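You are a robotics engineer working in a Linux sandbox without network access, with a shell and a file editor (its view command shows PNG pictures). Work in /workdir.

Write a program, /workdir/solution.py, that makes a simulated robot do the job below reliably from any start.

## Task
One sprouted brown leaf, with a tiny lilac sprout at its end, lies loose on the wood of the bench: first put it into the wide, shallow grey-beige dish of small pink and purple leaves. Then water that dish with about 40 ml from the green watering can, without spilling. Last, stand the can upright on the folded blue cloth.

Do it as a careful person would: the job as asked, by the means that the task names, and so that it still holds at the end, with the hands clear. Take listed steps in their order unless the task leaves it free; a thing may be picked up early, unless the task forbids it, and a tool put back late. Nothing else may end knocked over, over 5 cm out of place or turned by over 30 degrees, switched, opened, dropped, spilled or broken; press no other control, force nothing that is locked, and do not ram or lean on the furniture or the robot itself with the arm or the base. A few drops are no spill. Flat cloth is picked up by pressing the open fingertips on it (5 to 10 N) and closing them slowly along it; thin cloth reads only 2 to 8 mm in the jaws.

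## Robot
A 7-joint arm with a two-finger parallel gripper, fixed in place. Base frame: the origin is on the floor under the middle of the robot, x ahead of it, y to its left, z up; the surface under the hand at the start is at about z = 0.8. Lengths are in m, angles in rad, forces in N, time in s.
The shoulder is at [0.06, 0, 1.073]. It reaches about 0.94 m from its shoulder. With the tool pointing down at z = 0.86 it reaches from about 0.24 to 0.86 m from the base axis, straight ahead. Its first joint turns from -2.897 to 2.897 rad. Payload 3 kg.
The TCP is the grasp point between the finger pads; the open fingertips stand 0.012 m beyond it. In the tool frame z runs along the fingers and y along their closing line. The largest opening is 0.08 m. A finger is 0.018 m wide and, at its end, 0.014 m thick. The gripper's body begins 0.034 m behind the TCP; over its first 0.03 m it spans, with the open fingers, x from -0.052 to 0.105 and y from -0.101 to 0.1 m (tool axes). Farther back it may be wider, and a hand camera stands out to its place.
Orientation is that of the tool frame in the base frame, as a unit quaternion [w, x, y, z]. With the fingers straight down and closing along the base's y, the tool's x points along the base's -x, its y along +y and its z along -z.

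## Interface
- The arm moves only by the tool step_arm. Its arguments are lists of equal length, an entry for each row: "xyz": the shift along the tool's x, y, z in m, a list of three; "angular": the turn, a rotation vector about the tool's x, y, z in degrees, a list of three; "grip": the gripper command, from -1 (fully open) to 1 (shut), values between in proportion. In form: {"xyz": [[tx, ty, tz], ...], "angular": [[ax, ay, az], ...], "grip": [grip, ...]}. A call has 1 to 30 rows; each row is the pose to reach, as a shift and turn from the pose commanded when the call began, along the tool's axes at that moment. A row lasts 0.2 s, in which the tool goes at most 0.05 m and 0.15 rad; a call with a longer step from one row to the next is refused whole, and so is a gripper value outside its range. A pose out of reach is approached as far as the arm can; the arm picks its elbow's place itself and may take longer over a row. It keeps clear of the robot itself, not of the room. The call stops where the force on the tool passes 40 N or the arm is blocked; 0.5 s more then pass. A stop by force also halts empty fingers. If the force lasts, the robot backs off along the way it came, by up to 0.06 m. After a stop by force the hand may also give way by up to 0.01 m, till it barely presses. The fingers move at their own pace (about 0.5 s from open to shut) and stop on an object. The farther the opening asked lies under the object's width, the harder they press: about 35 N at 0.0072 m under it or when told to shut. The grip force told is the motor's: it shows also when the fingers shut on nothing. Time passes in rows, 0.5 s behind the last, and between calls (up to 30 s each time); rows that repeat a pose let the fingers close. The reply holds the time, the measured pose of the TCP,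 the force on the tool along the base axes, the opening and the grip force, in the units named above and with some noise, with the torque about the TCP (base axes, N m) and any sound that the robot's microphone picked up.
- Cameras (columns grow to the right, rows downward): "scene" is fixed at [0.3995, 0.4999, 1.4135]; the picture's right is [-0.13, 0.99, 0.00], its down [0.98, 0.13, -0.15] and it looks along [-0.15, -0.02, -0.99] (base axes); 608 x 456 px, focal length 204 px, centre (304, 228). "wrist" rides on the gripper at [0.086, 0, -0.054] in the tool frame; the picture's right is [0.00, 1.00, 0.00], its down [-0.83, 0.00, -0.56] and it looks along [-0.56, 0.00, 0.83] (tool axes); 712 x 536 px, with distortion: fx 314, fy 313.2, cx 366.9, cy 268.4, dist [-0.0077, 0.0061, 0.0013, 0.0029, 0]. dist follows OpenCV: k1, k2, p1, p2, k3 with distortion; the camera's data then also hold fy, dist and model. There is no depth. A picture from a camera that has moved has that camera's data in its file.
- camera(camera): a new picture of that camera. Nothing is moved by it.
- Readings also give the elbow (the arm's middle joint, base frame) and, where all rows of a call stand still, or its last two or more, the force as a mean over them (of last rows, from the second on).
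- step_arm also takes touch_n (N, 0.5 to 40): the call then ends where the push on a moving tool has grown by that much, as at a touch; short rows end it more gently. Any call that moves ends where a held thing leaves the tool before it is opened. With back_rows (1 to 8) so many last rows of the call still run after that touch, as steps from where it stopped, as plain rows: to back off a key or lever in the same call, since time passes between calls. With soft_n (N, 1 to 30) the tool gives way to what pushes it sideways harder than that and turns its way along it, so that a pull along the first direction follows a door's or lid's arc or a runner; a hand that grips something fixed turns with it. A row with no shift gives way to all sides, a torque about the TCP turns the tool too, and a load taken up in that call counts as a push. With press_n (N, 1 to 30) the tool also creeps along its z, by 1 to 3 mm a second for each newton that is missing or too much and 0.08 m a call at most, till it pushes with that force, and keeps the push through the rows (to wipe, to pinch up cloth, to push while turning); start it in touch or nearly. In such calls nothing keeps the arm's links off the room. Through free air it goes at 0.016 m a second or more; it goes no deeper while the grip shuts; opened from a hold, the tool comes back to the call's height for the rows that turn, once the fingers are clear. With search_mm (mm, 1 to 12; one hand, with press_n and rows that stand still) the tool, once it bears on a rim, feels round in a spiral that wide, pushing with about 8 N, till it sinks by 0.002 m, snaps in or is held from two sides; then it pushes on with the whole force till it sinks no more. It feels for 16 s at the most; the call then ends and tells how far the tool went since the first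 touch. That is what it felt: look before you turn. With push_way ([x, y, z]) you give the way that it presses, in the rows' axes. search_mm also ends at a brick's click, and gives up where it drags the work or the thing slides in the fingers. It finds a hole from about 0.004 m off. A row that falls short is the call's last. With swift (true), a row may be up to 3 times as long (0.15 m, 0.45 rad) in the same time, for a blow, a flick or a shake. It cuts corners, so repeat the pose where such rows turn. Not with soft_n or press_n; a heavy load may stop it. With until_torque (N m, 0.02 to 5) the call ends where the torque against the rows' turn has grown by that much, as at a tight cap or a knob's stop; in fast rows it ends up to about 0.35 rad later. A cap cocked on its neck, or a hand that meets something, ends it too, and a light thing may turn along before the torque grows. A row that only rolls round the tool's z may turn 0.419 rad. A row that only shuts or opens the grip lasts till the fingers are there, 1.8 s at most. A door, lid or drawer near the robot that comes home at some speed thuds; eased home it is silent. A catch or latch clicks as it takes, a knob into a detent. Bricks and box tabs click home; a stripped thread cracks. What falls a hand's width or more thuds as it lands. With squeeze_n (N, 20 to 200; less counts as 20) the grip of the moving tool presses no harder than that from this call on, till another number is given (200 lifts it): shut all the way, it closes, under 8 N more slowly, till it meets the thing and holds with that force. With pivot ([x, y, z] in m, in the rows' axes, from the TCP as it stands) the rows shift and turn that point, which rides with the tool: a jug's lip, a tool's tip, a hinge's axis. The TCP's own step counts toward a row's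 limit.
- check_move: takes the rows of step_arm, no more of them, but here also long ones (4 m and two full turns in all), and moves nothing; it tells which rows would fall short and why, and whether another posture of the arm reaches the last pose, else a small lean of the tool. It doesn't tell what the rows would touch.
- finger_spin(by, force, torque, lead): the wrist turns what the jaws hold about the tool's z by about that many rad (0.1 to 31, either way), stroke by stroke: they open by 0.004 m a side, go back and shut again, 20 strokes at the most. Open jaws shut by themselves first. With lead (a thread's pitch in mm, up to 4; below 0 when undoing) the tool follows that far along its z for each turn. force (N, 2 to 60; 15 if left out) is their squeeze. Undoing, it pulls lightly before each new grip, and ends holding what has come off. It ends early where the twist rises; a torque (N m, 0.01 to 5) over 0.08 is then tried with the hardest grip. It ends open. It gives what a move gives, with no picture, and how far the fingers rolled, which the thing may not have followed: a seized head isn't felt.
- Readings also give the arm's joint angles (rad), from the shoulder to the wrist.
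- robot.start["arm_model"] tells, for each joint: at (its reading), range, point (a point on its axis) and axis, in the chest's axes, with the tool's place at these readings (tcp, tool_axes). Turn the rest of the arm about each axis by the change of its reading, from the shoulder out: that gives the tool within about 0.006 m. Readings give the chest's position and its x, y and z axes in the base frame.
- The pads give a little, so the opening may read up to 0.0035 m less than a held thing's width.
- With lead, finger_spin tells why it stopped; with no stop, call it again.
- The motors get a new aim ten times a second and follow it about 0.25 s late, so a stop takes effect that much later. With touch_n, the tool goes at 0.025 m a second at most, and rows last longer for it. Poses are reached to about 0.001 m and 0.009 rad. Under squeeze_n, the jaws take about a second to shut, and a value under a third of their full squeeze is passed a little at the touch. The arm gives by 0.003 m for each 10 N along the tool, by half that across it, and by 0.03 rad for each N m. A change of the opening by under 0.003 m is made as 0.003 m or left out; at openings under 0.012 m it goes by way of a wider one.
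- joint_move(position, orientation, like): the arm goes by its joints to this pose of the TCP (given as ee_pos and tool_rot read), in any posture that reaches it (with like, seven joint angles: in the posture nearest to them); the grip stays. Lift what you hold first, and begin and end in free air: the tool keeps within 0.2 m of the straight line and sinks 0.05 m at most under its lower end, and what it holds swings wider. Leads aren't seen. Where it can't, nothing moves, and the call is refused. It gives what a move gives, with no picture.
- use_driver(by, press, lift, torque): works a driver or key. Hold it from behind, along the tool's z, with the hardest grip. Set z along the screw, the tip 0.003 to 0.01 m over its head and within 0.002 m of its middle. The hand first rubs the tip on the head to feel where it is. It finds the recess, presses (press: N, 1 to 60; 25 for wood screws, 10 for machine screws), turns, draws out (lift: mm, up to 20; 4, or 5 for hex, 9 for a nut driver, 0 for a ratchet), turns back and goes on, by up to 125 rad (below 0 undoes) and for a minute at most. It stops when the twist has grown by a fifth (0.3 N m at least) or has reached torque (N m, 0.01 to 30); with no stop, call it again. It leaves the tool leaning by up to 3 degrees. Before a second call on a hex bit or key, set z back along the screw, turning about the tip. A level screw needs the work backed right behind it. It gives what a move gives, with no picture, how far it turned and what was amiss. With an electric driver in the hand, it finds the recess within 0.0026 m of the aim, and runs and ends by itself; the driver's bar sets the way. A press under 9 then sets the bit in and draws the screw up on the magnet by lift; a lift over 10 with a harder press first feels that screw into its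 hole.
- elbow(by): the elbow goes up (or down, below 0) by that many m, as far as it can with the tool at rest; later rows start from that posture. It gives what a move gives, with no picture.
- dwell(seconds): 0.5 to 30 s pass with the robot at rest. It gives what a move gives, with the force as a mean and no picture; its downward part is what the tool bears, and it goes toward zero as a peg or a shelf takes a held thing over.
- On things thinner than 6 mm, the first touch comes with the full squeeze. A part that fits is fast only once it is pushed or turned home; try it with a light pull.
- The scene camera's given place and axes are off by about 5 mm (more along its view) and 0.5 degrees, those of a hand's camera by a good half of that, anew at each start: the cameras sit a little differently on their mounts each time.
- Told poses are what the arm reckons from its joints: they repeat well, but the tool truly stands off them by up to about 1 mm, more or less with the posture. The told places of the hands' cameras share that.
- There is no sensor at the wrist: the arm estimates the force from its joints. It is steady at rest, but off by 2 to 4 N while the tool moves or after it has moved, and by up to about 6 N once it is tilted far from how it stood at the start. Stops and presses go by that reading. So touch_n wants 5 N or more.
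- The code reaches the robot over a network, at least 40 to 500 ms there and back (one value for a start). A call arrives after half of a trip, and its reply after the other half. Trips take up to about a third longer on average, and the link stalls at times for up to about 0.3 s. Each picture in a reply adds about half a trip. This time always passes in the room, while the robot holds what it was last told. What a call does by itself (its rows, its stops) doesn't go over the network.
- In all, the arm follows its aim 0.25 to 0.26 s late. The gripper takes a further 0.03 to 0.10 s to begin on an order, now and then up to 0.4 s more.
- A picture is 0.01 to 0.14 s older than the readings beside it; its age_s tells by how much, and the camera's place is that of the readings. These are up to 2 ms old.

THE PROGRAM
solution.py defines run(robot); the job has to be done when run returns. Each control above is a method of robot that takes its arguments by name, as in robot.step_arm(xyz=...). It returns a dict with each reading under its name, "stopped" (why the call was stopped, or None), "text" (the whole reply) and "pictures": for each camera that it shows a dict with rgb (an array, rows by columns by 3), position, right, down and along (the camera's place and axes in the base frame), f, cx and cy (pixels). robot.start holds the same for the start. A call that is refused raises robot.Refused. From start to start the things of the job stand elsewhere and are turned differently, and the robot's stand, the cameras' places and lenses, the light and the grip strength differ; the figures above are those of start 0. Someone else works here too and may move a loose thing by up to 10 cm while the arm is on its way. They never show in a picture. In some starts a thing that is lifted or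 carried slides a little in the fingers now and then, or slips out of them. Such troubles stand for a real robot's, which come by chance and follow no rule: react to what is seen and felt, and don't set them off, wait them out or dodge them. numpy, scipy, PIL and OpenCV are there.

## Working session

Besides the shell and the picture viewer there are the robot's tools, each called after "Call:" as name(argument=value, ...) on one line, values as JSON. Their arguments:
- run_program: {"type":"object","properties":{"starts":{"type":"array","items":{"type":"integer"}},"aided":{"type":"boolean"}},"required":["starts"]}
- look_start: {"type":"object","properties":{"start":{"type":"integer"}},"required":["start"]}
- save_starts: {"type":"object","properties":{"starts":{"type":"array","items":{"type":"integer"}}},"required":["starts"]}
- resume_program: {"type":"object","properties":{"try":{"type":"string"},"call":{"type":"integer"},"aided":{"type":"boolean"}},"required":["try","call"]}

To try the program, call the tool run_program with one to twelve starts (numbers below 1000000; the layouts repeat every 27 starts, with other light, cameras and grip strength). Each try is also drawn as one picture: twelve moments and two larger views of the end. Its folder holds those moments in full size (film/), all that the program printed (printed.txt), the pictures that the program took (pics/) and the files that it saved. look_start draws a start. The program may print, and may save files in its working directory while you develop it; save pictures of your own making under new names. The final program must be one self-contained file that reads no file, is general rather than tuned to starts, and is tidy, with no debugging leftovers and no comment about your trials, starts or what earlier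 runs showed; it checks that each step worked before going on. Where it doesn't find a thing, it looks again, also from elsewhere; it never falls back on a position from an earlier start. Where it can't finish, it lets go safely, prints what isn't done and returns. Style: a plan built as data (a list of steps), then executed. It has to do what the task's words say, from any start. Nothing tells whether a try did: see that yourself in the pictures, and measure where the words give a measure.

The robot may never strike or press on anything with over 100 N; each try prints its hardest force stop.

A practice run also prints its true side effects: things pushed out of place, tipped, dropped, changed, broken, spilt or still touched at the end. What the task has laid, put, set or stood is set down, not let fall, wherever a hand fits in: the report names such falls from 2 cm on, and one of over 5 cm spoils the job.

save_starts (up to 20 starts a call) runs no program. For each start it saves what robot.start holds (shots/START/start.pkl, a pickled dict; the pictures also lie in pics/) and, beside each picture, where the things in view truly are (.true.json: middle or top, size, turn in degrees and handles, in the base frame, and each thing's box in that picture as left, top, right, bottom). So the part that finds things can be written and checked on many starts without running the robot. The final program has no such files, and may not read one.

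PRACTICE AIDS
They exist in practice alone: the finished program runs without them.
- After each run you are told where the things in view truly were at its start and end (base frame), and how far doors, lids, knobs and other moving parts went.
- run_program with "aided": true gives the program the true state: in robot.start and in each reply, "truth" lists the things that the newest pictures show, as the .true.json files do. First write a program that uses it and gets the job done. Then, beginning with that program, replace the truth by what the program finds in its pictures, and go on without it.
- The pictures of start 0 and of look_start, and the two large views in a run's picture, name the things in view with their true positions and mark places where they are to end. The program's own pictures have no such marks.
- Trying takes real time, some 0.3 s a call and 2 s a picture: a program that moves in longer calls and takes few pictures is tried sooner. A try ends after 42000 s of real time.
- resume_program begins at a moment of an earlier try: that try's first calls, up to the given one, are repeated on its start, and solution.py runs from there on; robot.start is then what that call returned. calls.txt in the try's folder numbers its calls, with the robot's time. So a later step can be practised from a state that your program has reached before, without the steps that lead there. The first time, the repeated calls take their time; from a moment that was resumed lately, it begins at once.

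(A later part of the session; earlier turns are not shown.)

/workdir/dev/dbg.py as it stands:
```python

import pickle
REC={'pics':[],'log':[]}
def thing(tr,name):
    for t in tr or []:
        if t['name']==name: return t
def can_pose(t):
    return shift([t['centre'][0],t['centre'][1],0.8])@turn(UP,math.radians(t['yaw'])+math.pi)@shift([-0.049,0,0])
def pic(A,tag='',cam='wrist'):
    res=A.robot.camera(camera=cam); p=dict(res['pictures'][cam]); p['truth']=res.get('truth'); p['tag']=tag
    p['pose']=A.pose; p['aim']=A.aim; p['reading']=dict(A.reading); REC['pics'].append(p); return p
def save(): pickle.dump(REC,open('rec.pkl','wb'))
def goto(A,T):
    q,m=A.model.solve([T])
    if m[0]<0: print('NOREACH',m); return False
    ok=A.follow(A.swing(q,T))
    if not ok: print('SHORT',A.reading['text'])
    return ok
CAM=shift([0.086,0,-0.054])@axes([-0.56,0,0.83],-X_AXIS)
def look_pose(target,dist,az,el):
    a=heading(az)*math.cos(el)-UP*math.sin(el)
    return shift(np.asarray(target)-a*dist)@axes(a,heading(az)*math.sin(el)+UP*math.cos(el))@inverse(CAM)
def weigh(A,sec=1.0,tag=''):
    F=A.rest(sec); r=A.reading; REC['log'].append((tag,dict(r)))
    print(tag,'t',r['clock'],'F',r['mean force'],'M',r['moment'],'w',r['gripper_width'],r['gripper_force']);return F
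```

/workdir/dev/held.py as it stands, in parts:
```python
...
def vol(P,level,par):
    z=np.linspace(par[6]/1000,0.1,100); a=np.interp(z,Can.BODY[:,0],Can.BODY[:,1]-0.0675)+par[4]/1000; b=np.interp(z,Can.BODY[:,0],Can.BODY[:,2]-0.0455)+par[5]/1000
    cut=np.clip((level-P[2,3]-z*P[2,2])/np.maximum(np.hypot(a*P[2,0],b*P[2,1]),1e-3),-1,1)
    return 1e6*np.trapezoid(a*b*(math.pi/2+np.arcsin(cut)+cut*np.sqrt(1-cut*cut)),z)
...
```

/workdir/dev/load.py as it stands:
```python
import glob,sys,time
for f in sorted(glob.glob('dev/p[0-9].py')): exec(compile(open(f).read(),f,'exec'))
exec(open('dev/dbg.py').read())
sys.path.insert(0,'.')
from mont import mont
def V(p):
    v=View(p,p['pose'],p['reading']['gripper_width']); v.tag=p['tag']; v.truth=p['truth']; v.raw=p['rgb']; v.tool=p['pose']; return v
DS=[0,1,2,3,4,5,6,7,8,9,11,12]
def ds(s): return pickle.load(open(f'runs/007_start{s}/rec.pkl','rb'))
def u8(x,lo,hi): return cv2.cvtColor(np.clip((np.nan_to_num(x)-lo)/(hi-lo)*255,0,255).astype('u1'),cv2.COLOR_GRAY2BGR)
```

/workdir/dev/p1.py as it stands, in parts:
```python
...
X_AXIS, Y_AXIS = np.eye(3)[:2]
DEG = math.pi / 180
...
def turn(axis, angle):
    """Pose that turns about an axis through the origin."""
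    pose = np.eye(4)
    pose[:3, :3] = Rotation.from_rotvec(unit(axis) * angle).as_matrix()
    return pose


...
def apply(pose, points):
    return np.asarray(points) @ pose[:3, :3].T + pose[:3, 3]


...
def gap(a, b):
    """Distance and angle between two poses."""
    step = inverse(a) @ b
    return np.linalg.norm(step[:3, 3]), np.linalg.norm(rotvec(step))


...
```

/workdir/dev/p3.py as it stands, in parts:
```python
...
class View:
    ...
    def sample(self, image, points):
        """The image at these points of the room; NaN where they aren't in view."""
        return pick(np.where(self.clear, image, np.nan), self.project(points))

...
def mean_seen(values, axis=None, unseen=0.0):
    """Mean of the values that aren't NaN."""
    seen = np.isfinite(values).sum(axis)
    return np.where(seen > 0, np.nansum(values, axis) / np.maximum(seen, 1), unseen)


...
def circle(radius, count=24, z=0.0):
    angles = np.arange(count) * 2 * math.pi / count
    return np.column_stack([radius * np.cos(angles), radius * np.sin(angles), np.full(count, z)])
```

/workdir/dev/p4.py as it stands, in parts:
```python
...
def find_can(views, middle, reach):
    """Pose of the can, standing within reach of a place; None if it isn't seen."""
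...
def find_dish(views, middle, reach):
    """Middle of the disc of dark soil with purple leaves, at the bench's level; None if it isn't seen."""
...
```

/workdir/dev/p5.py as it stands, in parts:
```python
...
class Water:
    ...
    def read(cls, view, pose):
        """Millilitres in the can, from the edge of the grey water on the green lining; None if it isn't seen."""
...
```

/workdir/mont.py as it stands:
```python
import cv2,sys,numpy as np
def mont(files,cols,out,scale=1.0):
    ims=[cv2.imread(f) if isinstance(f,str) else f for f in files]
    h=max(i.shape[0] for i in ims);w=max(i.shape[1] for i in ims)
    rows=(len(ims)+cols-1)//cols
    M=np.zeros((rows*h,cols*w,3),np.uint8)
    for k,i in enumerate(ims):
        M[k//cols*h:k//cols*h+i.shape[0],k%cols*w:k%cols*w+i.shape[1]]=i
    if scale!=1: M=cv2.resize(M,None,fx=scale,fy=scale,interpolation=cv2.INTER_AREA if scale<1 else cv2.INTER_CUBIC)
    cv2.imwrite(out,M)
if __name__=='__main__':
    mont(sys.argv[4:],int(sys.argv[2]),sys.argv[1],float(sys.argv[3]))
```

View /workdir/v/a.png

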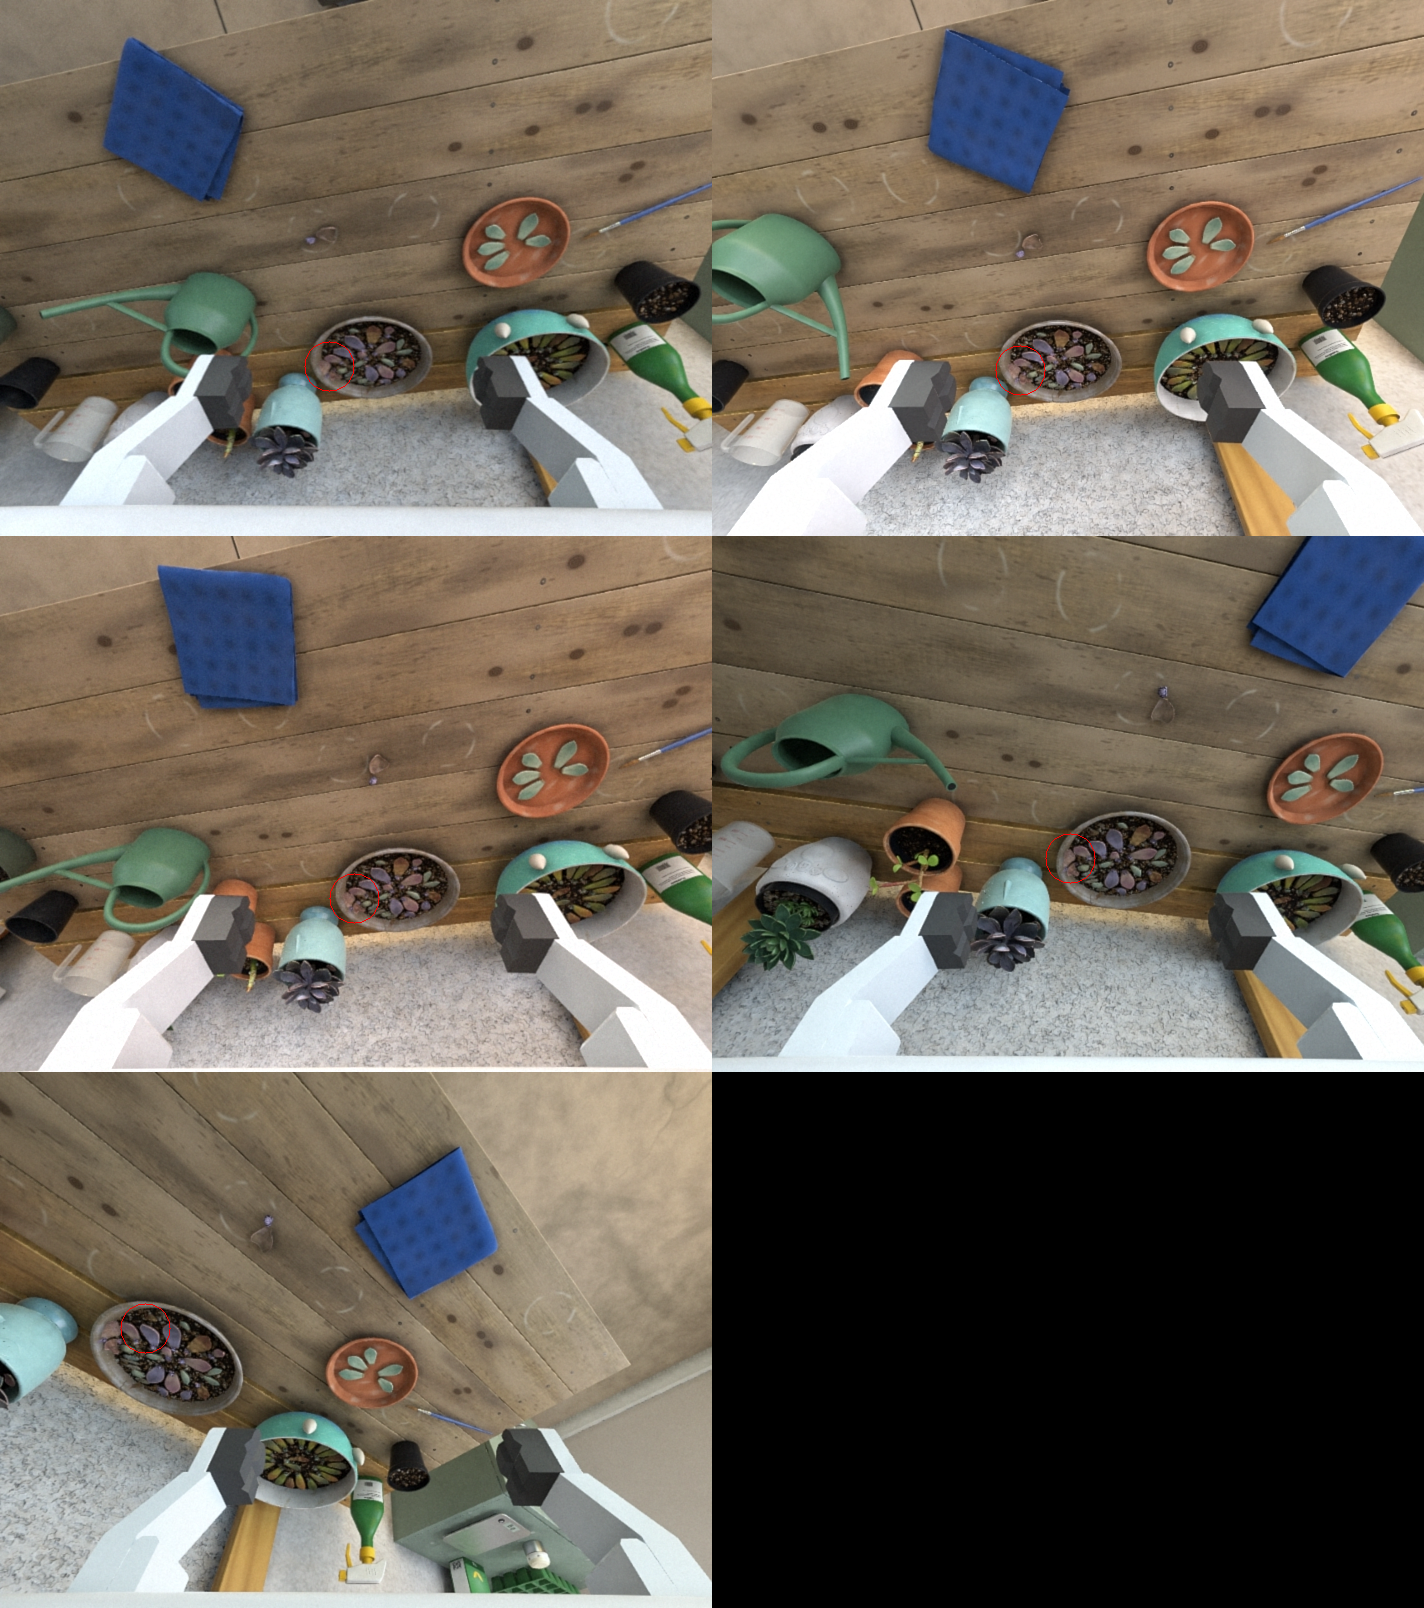

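View /workdir/v/b.png

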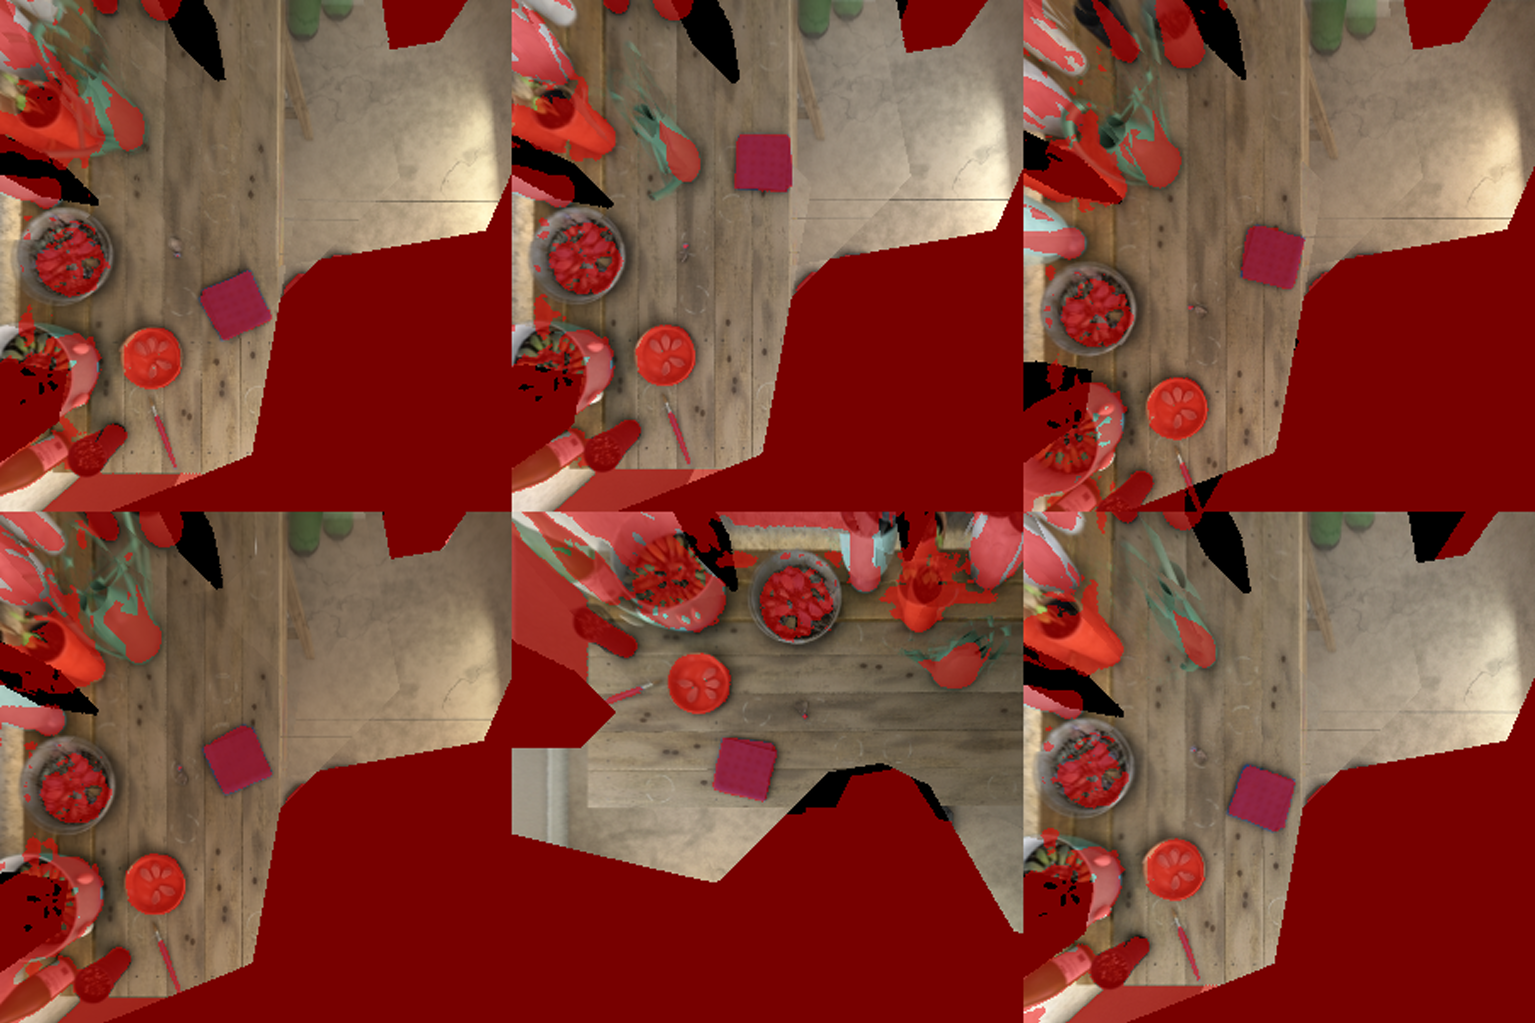

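```bash
cd /workdir && cat > /tmp/a.py <<'E'
exec(open('dev/load.py').read()); exec(open('dev/held.py').read())
np.set_printoptions(precision=2,suppress=True,linewidth=200)
for s in DS[:12]:
    d=ds(s); vs=[V(p) for p in d['pics']]; S=d['seen']
    C=can_pose(S['watering can']); D=np.array(S['leaf dish']['centre']); L=np.array(S['sprouted brown leaf']['centre'])
    ring=L*[1,1,0]+circle(0.05,60,0.8)
    o=[]
    for v in vs:
        c=find_can([v],[0.06,0],1.0); dd=find_dish([v],[0.06,0],1.0)
        o.append('%s%s%3.0f/%3.0f'%('-' if c is None else 'c' if gap(c,C)[0]<0.03 else 'X', '-' if dd is None else 'd' if np.linalg.norm((dd-D)[:2])<0.03 else 'Y', mean_seen(v.sample(v.rgb[...,1],ring)), np.exp(np.log(v.rgb[0,0,1]+4)-v.lighter[0,0])))
    print(s,' '.join(o))
PAR=np.load('dev/par.npy')
for z in (0.161,0.163,0.165,0.167):
    print(z,[round(vol(turn(Y_AXIS,t*DEG),apply(turn(Y_AXIS,t*DEG),[0.187,0,z])[2],PAR)) for t in (34,36,39,42)])
E
python /tmp/a.py
```

```text
0 -d106/125 cd 91/114 -- 95/126 --101/111 -Y 91/ 98 -d108/100 cd105/104 c-  0/109
1 cd 88/102 cd 90/108 c-  0/115 c- 81/ 92 -d 79/ 88 -d 90/ 86 cd 82/ 88 c-  0/ 92
2 cd106/121 cd104/125 c- 90/131 -Y103/111 cd 95/104 -d111/ 93 cd 95/100 cY106/111
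3 cd 86/105 cd 81/100 --  0/122 -- 91/104 -d 83/ 97 -d 90/ 86 cd 91/ 93 cd 96/102
4 cd 92/116 cd 95/121 c-104/134 -- 98/114 -d103/117 -d112/109 cd103/107 c-111/125
5 cd115/129 cd108/126 c-109/146 --108/112 -Y103/106 -d117/110 cY121/125 c-  0/126
6 -d108/127 cd 88/109 c-  0/131 --100/110 -d100/109 -d113/104 cd107/115 c-  0/116
7 -d101/112 cd 94/113 --  0/123 -Y 97/104 -d109/117 -d119/106 cY100/ 97 c-  0/112
8 -d108/133 -d110/141 --  0/132 --110/124 -Y105/117 -d105/105 cY110/118 c-  0/121
9 cd 88/103 cd 96/113 -- 85/113 -- 91/ 99 -Y 84/ 90 -d105/ 96 cY100/ 95 c-  0/ 99
11 --  0/104 cY 83/ 91 cd 93/ 97 -d100/121 -- 90/ 99 -Y124/135 -d 75/ 98 cd101/ 97 c-  0/ 99
12 cd110/125 cd110/132 c-101/135 --121/131 -d111/115 -d117/111 cY124/129 c-102/121
0.161 [290, 219, 133, 71]
0.163 [306, 233, 143, 78]
0.165 [323, 248, 154, 85]
0.167 [340, 263, 166, 93]
```

```bash
cd /workdir && cat mk.sh && cat dev/p1.py dev/p2.py
```

```text
#!/bin/bash
cat dev/p[0-9].py dev/dbg.py "$@" > solution.py
import math
from dataclasses import dataclass

import cv2
import numpy as np
from scipy.interpolate import make_interp_spline
from scipy.ndimage import map_coordinates
from scipy.optimize import least_squares, minimize_scalar
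from scipy.spatial.transform import Rotation

BENCH = 0.8
UP = np.array([0.0, 0.0, 1.0])
X_AXIS, Y_AXIS = np.eye(3)[:2]
DEG = math.pi / 180


class Trouble(Exception):
    """A step didn't work."""


# --------------------------------------------------------------------- geometry

def unit(v):
    return np.asarray(v, float) / np.linalg.norm(v)


def wrap(angle):
    return (angle + math.pi) % (2 * math.pi) - math.pi


def heading(angle):
    return np.array([math.cos(angle), math.sin(angle), 0.0])


def bearing(v):
    return math.atan2(v[1], v[0])


def turn(axis, angle):
    """Pose that turns about an axis through the origin."""
    pose = np.eye(4)
    pose[:3, :3] = Rotation.from_rotvec(unit(axis) * angle).as_matrix()
    return pose


def shift(v):
    pose = np.eye(4)
    pose[:3, 3] = v
    return pose


def axes(z, x):
    """Pose with its z along `z` and its x as near to `x` as can be."""
    z = unit(z)
    x = unit(x - z * np.dot(x, z))
    pose = np.eye(4)
    pose[:3, :3] = np.column_stack([x, np.cross(z, x), z])
    return pose


def inverse(pose):
    return np.linalg.inv(pose)


def apply(pose, points):
    return np.asarray(points) @ pose[:3, :3].T + pose[:3, 3]


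def rotvec(pose):
    return Rotation.from_matrix(pose[..., :3, :3]).as_rotvec()


def nudge(six):
    """Pose from a shift and a rotation vector."""
    pose = shift(six[:3])
    pose[:3, :3] = Rotation.from_rotvec(six[3:]).as_matrix()
    return pose


def gap(a, b):
    """Distance and angle between two poses."""
    step = inverse(a) @ b
    return np.linalg.norm(step[:3, 3]), np.linalg.norm(rotvec(step))


def blend(a, b, s):
    step = inverse(a) @ b
    return a @ nudge(np.r_[step[:3, 3], rotvec(step)] * s)


def line(a, b, count=6):
    return [blend(a, b, s) for s in np.linspace(0, 1, count + 1)[1:]]


# ---------------------------------------------------------------------- the arm

class Kinematics:
    """Forward and inverse kinematics, for many postures at once."""

    def __init__(self, start):
        model = start["arm_model"]
        chest = shift(start["chest position"])
        chest[:3, :3] = np.array(start["chest axes"]).T
        self.zero = np.array(model["at"])
        self.points = apply(chest, model["point"])
        self.axes = np.array([unit(chest[:3, :3] @ a) for a in model["axis"]])
        tool_axes = np.array(model["tool_axes"])
        self.tool = chest @ shift(model["tcp"]) @ axes(tool_axes[2], tool_axes[0])
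        self.shoulder = self.points[1]
        self.low, self.high = np.array(model["range"]).T
        self.low[3] = 0.5    # the elbow is straight here
        self.low[5] = 0.1    # and here the wrist

    def forward(self, q):
        """Tool poses, and the point and axis of each joint, for postures q (n x 7)."""
        chain = np.tile(np.eye(4), (len(q), 1, 1))
        points, directions = [], []
        for j, (point, axis) in enumerate(zip(self.points, self.axes)):
            points.append(chain[:, :3, :3] @ point + chain[:, :3, 3])
            directions.append(chain[:, :3, :3] @ axis)
            joint = np.tile(np.eye(4), (len(q), 1, 1))
            joint[:, :3, :3] = Rotation.from_rotvec(np.outer(q[:, j] - self.zero[j], axis)).as_matrix()
            joint[:, :3, 3] = point - joint[:, :3, :3] @ point
            chain = chain @ joint
        return chain @ self.tool, np.stack(points, 1), np.stack(directions, 1)

    def guess(self, poses):
        """Rough elbow-up postures for these tool poses."""
        out = poses[:, :3, 3] - self.shoulder
        q = np.tile([0.0, 0.3, 0.0, 1.8, 0.0, 1.05, 0.0], (len(poses), 1))
        q[:, 0] = np.arctan2(out[:, 1], out[:, 0])
        middle = (self.low[6] + self.high[6]) / 2
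        yaw = np.arctan2(-poses[:, 0, 1], poses[:, 1, 1])
        q[:, 6] = middle + wrap(q[:, 0] - yaw - middle)
        return q

    def solve(self, poses, q=None, rounds=25):
        """Postures for the poses, and their margins to the joints' ends (below 0: no reach)."""
        poses = np.asarray(poses)
        q = self.guess(poses) if q is None else np.array(q, float)
        for k in range(rounds + 1):
            tool, points, directions = self.forward(q)
            error = np.hstack([poses[:, :3, 3] - tool[:, :3, 3],
                               0.3 * rotvec(poses[:, :3, :3] @ tool[:, :3, :3].transpose(0, 2, 1))])
            if k == rounds:
                break
            swing = np.cross(directions, tool[:, None, :3, 3] - points)
            jac = np.concatenate([swing, 0.3 * directions], 2).transpose(0, 2, 1)
            pull = np.zeros_like(q)
            pull[:, 2] = -0.5 * q[:, 2] * (k < rounds - 3)
            rest = error[..., None] - jac @ pull[..., None]
            gram = jac @ jac.transpose(0, 2, 1) + 1e-4 * np.eye(6)
            step = pull + (jac.transpose(0, 2, 1) @ np.linalg.solve(gram, rest))[..., 0]
            step /= np.maximum(1, np.abs(step).max(1, keepdims=True) / 0.4)
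            q = np.clip(q + step, self.low, self.high)
        miss = np.linalg.norm(error, axis=1)
        margin = np.minimum(q - self.low, self.high - q).min(1)
        return q, np.where(miss < 0.002, margin, -miss)

    def track(self, paths, q):
        """Postures along paths (n x k poses) begun in postures q, and the least margin of each."""
        paths = np.asarray(paths)
        q = np.broadcast_to(q, (len(paths), 7))
        postures, margins = [], []
        for k in range(paths.shape[1]):
            q, margin = self.solve(paths[:, k], q, rounds=6)
            postures.append(q)
            margins.append(margin)
        return np.stack(postures, 1), np.min(margins, 0)


class Arm:
    """Moves the tool along poses given in the base frame."""

    OPENING = 0.08

    def __init__(self, robot):
        self.robot = robot
        self.model = Kinematics(robot.start)
        self.reading = robot.start
        self.aim = self.pose
        self.grip = 1 - 2 * min(self.width / self.OPENING, 1)

    @property
    def pose(self):
        w, x, y, z = self.reading["tool_rot"]
        pose = shift(self.reading["ee_pos"])
        pose[:3, :3] = Rotation.from_quat([x, y, z, w]).as_matrix()
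        return pose

    @property
    def joints(self):
        return np.array(self.reading["joint angles"])

    @property
    def width(self):
        return self.reading["gripper_width"]

    def send(self, poses, **options):
        """One call of step_arm. Tells whether it ran to its end."""
        steps = inverse(self.aim) @ np.array(poses)
        self.reading = self.robot.step_arm(xyz=steps[:, :3, 3].tolist(),
                                           angular=np.degrees(rotvec(steps)).tolist(),
                                           grip=[self.grip] * len(poses), **options)
        distance, angle = gap(poses[-1], self.pose)
        short = any(key.startswith("out of reach") for key in self.reading)
        arrived = not self.reading["stopped"] and distance < 0.006 and angle < 0.03
        self.aim = poses[-1] if arrived and not short else self.pose
        return arrived

    def follow(self, path, speed=0.2, spin=0.6, **options):
        """Goes through the poses, easing in and out. Tells whether it got to the last."""
        path = [self.aim] + list(path)
        rows = [max(d / speed, a / spin) / 0.2 + 1e-6 for d, a in map(gap, path, path[1:])]
        marks = np.r_[0, np.cumsum(rows)]
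        calls = math.ceil(marks[-1] / 24)
        share = marks[-1] / calls
        count = math.ceil(share) + (4 if share > 2 else 1)
        pace = np.minimum(np.minimum(np.arange(count) + 1, count - np.arange(count)) / 4, 1)
        for call in range(calls):
            places = np.interp(share * (call + np.cumsum(pace) / pace.sum()), marks, np.arange(len(path)))
            legs = np.minimum(places.astype(int), len(path) - 2)
            if not self.send([blend(path[k], path[k + 1], s - k) for k, s in zip(legs, places)], **options):
                return False
        return True

    def move(self, path, **options):
        if not self.follow(path, **options):
            raise Trouble(f"the arm stopped short ({self.reading['stopped'] or 'out of reach'})")

    def swing(self, postures, goal, count=16):
        """Tool poses on the joints' straight way from here through postures to the goal pose."""
        corners = [self.joints] + list(postures)
        q = np.vstack([np.linspace(a, b, count + 1)[1:] for a, b in zip(corners, corners[1:])])
        poses = self.model.forward(np.vstack([self.joints, q]))[0]
        first, last = inverse(poses[0]) @ self.aim, inverse(poses[-1]) @ goal
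        return [p @ blend(first, last, s) for p, s in zip(poses, np.linspace(0, 1, len(poses)))][1:]

    def jaws(self, width, rows=3, **options):
        self.grip = float(np.clip(1 - 2 * width / self.OPENING, -1, 1))
        self.send([self.aim] * rows, **options)

    def rest(self, seconds):
        """Waits, and gives the mean force on the tool."""
        self.reading = self.robot.dwell(seconds=seconds)
        return np.array(self.reading["mean force"])
```

```bash
cd /workdir && cat dev/p3.py dev/p4.py
```

```text
# --------------------------------------------------------------------- pictures

class View:
    """A wrist picture with its camera, and its colours measured against the wood's."""

    def __init__(self, picture, tool, opening):
        self.pose = shift(picture["position"]) @ axes(picture["along"], np.array(picture["right"]))
        self.focal = np.array([picture["f"], picture.get("fy", picture["f"])])
        self.centre = np.array([picture["cx"], picture["cy"]])
        self.lens = np.array(picture.get("dist", np.zeros(5)), float)
        self.rgb = cv2.GaussianBlur(np.asarray(picture["rgb"], np.float32), (0, 0), 0.6)
        self.size = self.rgb.shape[:2]
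        self.clear = ~self.gripper(tool, opening)
        red, green, blue = np.log(self.rgb + 4).transpose(2, 0, 1)
        greener, bluer = green - red, blue - green
        brown = self.clear & (abs(greener + 0.17) < 0.15) & (abs(bluer + 0.22) < 0.17)
        self.greener = greener - np.median(greener[brown])
        self.bluer = bluer - np.median(bluer[brown])
        self.lighter = green - np.median(green[brown])

    def project(self, points):
        local = apply(inverse(self.pose), points)
        depth = np.maximum(local[..., 2], 1e-3)
        x, y = np.clip(local[..., 0] / depth, -3, 3), np.clip(local[..., 1] / depth, -3, 3)
        k1, k2, p1, p2, k3 = self.lens
        r2 = x * x + y * y
        near = np.minimum(r2, 2.5)
        gain = 1 + near * (k1 + near * (k2 + near * k3))
        bent = np.stack([x * gain + 2 * p1 * x * y + p2 * (r2 + 2 * x * x),
                         y * gain + p1 * (r2 + 2 * y * y) + 2 * p2 * x * y], -1)
        return bent * self.focal + self.centre

    def rays(self, pixels):
        flat = (np.asarray(pixels, float).reshape(-1, 1, 2) - self.centre) / self.focal
        flat = cv2.undistortPoints(flat, np.eye(3), self.lens)[:, 0]
        return np.column_stack([flat, np.ones(len(flat))]) @ self.pose[:3, :3].T

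    def at_height(self, pixels, z):
        """Where the pixels' rays meet the level z."""
        rays, eye = self.rays(pixels), self.pose[:3, 3]
        return eye + rays * ((z - eye[2]) / np.minimum(rays[:, 2:], -1e-3))

    def sample(self, image, points):
        """The image at these points of the room; NaN where they aren't in view."""
        return pick(np.where(self.clear, image, np.nan), self.project(points))

    def cover(self, hulls):
        """Mask of the pixels covered by convex bodies, each given by its corners."""
        mask = np.zeros(self.size, np.uint8)
        for corners in self.project(hulls):
            cv2.fillConvexPoly(mask, cv2.convexHull(np.round(corners * 16).astype(np.int32)), 1, shift=4)
        return mask > 0

    def gripper(self, tool, opening):
        """Mask of the robot's own fingers and hand."""
        sections = [(0.014, 0.012, -0.004, 0.017), (-0.012, 0.014, -0.004, 0.022), (-0.040, 0.018, 0.003, 0.040)]
        fingers = [[[sx * x, side * (opening / 2 + y), z] for z, x, *ys in pair for y in ys for sx in (-1, 1)]
                   for pair in zip(sections, sections[1:]) for side in (-1, 1)]
        mask = self.cover(apply(tool, np.array(fingers)))
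        mask[int(0.92 * self.size[0]):] = True
        return mask

    @property
    def wood(self):
        """Bare wood or floor, with knots and gaps closed over."""
        plain = (abs(self.greener) < 0.13) & (self.bluer > -0.33) & (self.bluer < 0.14) & (self.lighter > -0.8)
        return cv2.medianBlur(plain.astype(np.uint8), 9) > 0

    @property
    def green(self):
        return (self.greener > 0.26) & (self.bluer > -0.22) & (self.bluer < 0.14)

    @property
    def blue(self):
        return (self.greener > 0.3) & (self.bluer > 0.45)

    @property
    def lilac(self):
        return (self.bluer - self.greener > 0.24) & (self.bluer > 0.2) & (self.greener < 0.25) & (self.lighter > -0.6)


def pick(image, pixels):
    """Interpolated values of an image; NaN outside it."""
    flat = pixels.reshape(-1, 2)
    values = map_coordinates(image.astype(np.float32), flat.T[::-1], order=1, cval=np.nan)
    return values.reshape(pixels.shape[:-1])


def grown(mask, pixels):
    return cv2.dilate(mask.astype(np.uint8), np.ones((2 * pixels + 1,) * 2)) > 0


def mean_seen(values, axis=None, unseen=0.0):
    """Mean of the values that aren't NaN."""
    seen = np.isfinite(values).sum(axis)
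    return np.where(seen > 0, np.nansum(values, axis) / np.maximum(seen, 1), unseen)


def grid(middle, reach, step):
    """Level square grid of points; the first index runs along x."""
    ticks = np.arange(-round(reach / step), round(reach / step) + 1) * step
    x, y = np.meshgrid(ticks, ticks, indexing="ij")
    return np.asarray(middle) + np.stack([x, y, 0 * x], -1)


def circle(radius, count=24, z=0.0):
    angles = np.arange(count) * 2 * math.pi / count
    return np.column_stack([radius * np.cos(angles), radius * np.sin(angles), np.full(count, z)])


# -------------------------------------------------------------- the watering can

def body_rings(profile, count):
    """Oval rings from rows of height, half length and half width."""
    return np.array([circle(1, count) * [a, b, 0] + z * UP for z, a, b in profile])


def tube_rings(spine, count):
    """Rings of a tube in the can's middle plane, from rows of x, z, half depth and half width."""
    centres = np.column_stack([spine[:, 0], 0 * spine[:, 0], spine[:, 1]])
    across = np.cross(np.gradient(centres, axis=0), Y_AXIS)
    around = circle(1, count)
    return np.array([c + np.outer(around[:, 0] * depth, unit(n)) + np.outer(around[:, 1] * width, Y_AXIS)
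                     for c, n, (depth, width) in zip(centres, across, spine[:, 2:])])


def resampled(rows_mm, count, smooth=True):
    rows = np.array(rows_mm, float) / 1000
    run = np.r_[0, np.cumsum(np.linalg.norm(np.diff(rows[:, :2], axis=0), axis=1))]
    return make_interp_spline(run, rows, k=3 if smooth else 1)(np.linspace(0, run[-1], count))


class Can:
    """The can's shape. Its frame lies in the middle of its foot, with x toward the spout."""

    BODY = resampled([(0, 67, 45), (4, 68, 46), (78, 66, 44.5), (90, 62, 42), (117, 43, 29), (126, 42, 28.5)],
                     22, smooth=False)
    HANDLE = resampled([(x, z, 5, 8.3) for x, z in [
        (-68, 27), (-82, 50), (-88, 75), (-88.5, 100), (-85, 125), (-77, 145), (-66, 161), (-51, 173),
        (-33, 180), (-13, 181.5), (4, 179), (17, 171), (27, 157), (33, 140), (37, 123)]], 36)
    SPOUT = resampled([(62, 32, 15, 13), (89, 50, 12, 11), (109, 65, 10, 9.5), (129, 85, 8, 8),
                       (149, 110, 7, 7), (169, 136, 6, 6), (187, 161, 5.5, 5.5)], 22)
    STRUT = resampled([(42, 118, 4.5, 4), (139, 105, 4.5, 4)], 10, smooth=False)
    TIP = np.array([0.187, 0.0, 0.161])

    PARTS = [body_rings(BODY, 48), tube_rings(HANDLE, 16), tube_rings(SPOUT, 16), tube_rings(STRUT, 12)]
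    SKIN = np.vstack([rings.reshape(-1, 3) for rings in PARTS])
    CORE = np.vstack([rings.mean(1)[::2] for rings in PARTS[1:3]] + [circle(0.035, 6, z) for z in (0.015, 0.05)])

    @classmethod
    def outline(cls, view, pose):
        """Points of the skin that lie on the can's outline in a view."""
        mask = np.zeros(view.size, bool)
        for rings in cls.PARTS:
            mask |= view.cover(apply(pose, np.concatenate([rings[:-1], rings[1:]], 1)))
        depth = cv2.distanceTransform(mask.astype(np.uint8), cv2.DIST_L2, 3)
        return cls.SKIN[view.sample(depth, apply(pose, cls.SKIN)) < 1.2]

    @classmethod
    def fit(cls, views, pose, freedom, rounds=5):
        """Lays the outline on the edges of the green in the views.

        `freedom` holds the likely error of the pose along and about its own axes.
        Gives the pose and the share of the outline that lies on an edge."""
        fields = []
        for view in views:
            green = cv2.medianBlur(view.green.astype(np.uint8), 3)
            inside, outside = (cv2.distanceTransform(m, cv2.DIST_L2, 5) for m in (green, 1 - green))
            fields.append(cv2.GaussianBlur(np.where(green, 0.5 - inside, outside - 0.5), (0, 0), 0.8))

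        def misses(scaled, outlines):
            placed = pose @ nudge(scaled * freedom)
            return np.concatenate([np.nan_to_num(pick(field, view.project(apply(placed, points))), nan=0.0)
                                   for view, field, points in zip(views, fields, outlines)])

        scaled = np.zeros(6)
        for slack in np.geomspace(5, 1, rounds):
            outlines = [cls.outline(view, pose @ nudge(scaled * freedom)) for view in views]
            if sum(map(len, outlines)) < 60:
                return pose, 0.0
            scaled = least_squares(lambda s: np.r_[misses(s, outlines), s], scaled, loss="cauchy",
                                   f_scale=slack, diff_step=None, max_nfev=12).x
        return pose @ nudge(scaled * freedom), float(np.mean(abs(misses(scaled, outlines)) < 1.5))


STANDING = np.array([0.02, 0.02, 0.0002, 0.0003, 0.0003, 0.3])


def find_can(views, middle, reach):
    """Pose of the can, standing within reach of a place; None if it isn't seen."""
    def greenness(points):
        return mean_seen(np.stack([view.sample(view.green, points) for view in views]), 0, unseen=0.3).mean(-1)

    places = grid([middle[0], middle[1], BENCH], reach, 0.015).reshape(-1, 1, 3)
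    places = places[np.argsort(-greenness(places + Can.CORE[-12:]))[:150]]
    turns = [turn(UP, a) for a in np.arange(0, 360, 8) * DEG]
    scores = np.array([greenness(places + apply(t, Can.CORE)) for t in turns])
    k, n = np.unravel_index(scores.argmax(), scores.shape)
    if scores[k, n] < 0.5:
        return None
    pose, share = Can.fit(views, shift(places[n, 0]) @ turns[k], STANDING)
    return upright(pose) if share > 0.4 else None


def upright(pose, z=BENCH):
    return shift([pose[0, 3], pose[1, 3], z]) @ turn(UP, bearing(pose[:3, 0]))


# ------------------------------------------------------- the dish, cloth and leaf

DISH_RADIUS = 0.13
DISH_RIM = BENCH + 0.039
DISH_LEAVES = BENCH + 0.028
CLOTH_TOP = BENCH + 0.02


def find_dish(views, middle, reach):
    """Middle of the disc of dark soil with purple leaves, at the bench's level; None if it isn't seen."""
    def shares(masks, points):
        return mean_seen(np.stack([v.sample(m, points) for v, m in zip(views, masks)]), 0).mean(-1)

    soil = [cv2.blur((v.lighter < -0.75).astype(np.float32), (5, 5)) for v in views]
    purple = [cv2.blur(v.lilac.astype(np.float32), (5, 5)) for v in views]
    disc = np.vstack([circle(r, n, DISH_LEAVES - 0.005) for r, n in ((0.02, 5), (0.045, 11), (0.07, 17), (0.095, 23))])
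    edge, rim = circle(0.104, 40, DISH_LEAVES - 0.005), circle(DISH_RADIUS - 0.003, 40, DISH_RIM)

    places = grid([middle[0], middle[1], 0], reach, 0.02).reshape(-1, 1, 3)
    scores = np.minimum(shares(soil, places + disc), 0.4) * np.minimum(shares(purple, places + disc), 0.2)
    scores *= 1 - np.minimum(2 * shares(soil, places + rim), 0.8)
    places = grid(places[scores.argmax(), 0], 0.04, 0.003).reshape(-1, 1, 3)
    best = places[(shares(soil, places + edge) - 2 * shares(soil, places + rim)).argmax()]
    if shares(soil, best + disc) < 0.15 or shares(purple, best + disc) < 0.04 or shares(soil, best + rim) > 0.2:
        return None
    return best[0] + BENCH * UP


def blobs(mask):
    count, labels = cv2.connectedComponents(mask.astype(np.uint8))
    for label in range(1, count):
        yield np.argwhere(labels == label)[:, ::-1]


def find_cloth(views):
    """Middle of the blue cloth's top, from a view that shows it whole; None if there is none."""
    for view in reversed(views):
        open_view = cv2.erode(view.clear.astype(np.uint8), np.ones((5, 5)), borderValue=0)
        for pixels in blobs(cv2.medianBlur(view.blue.astype(np.uint8), 5)):
            if len(pixels) > 800 and open_view[pixels[:, 1], pixels[:, 0]].all():
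                top = view.at_height(pixels, CLOTH_TOP - 0.005)[:, :2]
                middle, sides, _ = cv2.minAreaRect(top.astype(np.float32))
                if 0.1 < min(sides) and max(sides) < 0.24:
                    return np.array([*middle, CLOTH_TOP])
    return None


def find_leaf(view, level=BENCH):
    """Pose of the loose leaf: the middle of its blade, with x pointing away from its sprout."""
    pink = cv2.GaussianBlur(view.bluer - view.greener, (0, 0), 1.0)
    wood = view.wood
    blade = grid([0.025, 0, 0.004], 0.012, 0.002).reshape(-1, 3)
    blade = blade[np.linalg.norm(blade - blade.mean(0), axis=1) < 0.0121]
    angles = np.arange(0, 360, 4) * DEG
    blades = np.array([apply(turn(UP, a), blade) for a in angles])
    best, best_score = None, 0.025
    for pixels in blobs(view.lilac & view.clear):
        sprout = view.at_height(pixels.mean(0), level + 0.006)[0]
        distance = np.linalg.norm(sprout - view.pose[:3, 3])
        size = math.sqrt(len(pixels)) * distance / view.focal[0]
        if not (0.006 < size < 0.022 and distance < 0.8):
            continue
        alone = mean_seen(view.sample(view.bluer > 0.2, sprout + circle(0.018, 48))) < 0.04
        if not alone or mean_seen(view.sample(wood, sprout + circle(0.055, 32))) < 0.5:
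            continue
        tint = mean_seen(view.sample(np.clip(pink, -0.1, 0.2), sprout + blades), 1)
        if tint.max() - np.median(tint) > best_score:
            best_score = tint.max() - np.median(tint)
            weights = np.maximum(tint - tint.max() + best_score / 2, 0)
            way = bearing([weights @ np.cos(angles), weights @ np.sin(angles)])
            best = upright(shift(sprout + 0.026 * heading(way)) @ turn(UP, way), level)
    return best
```

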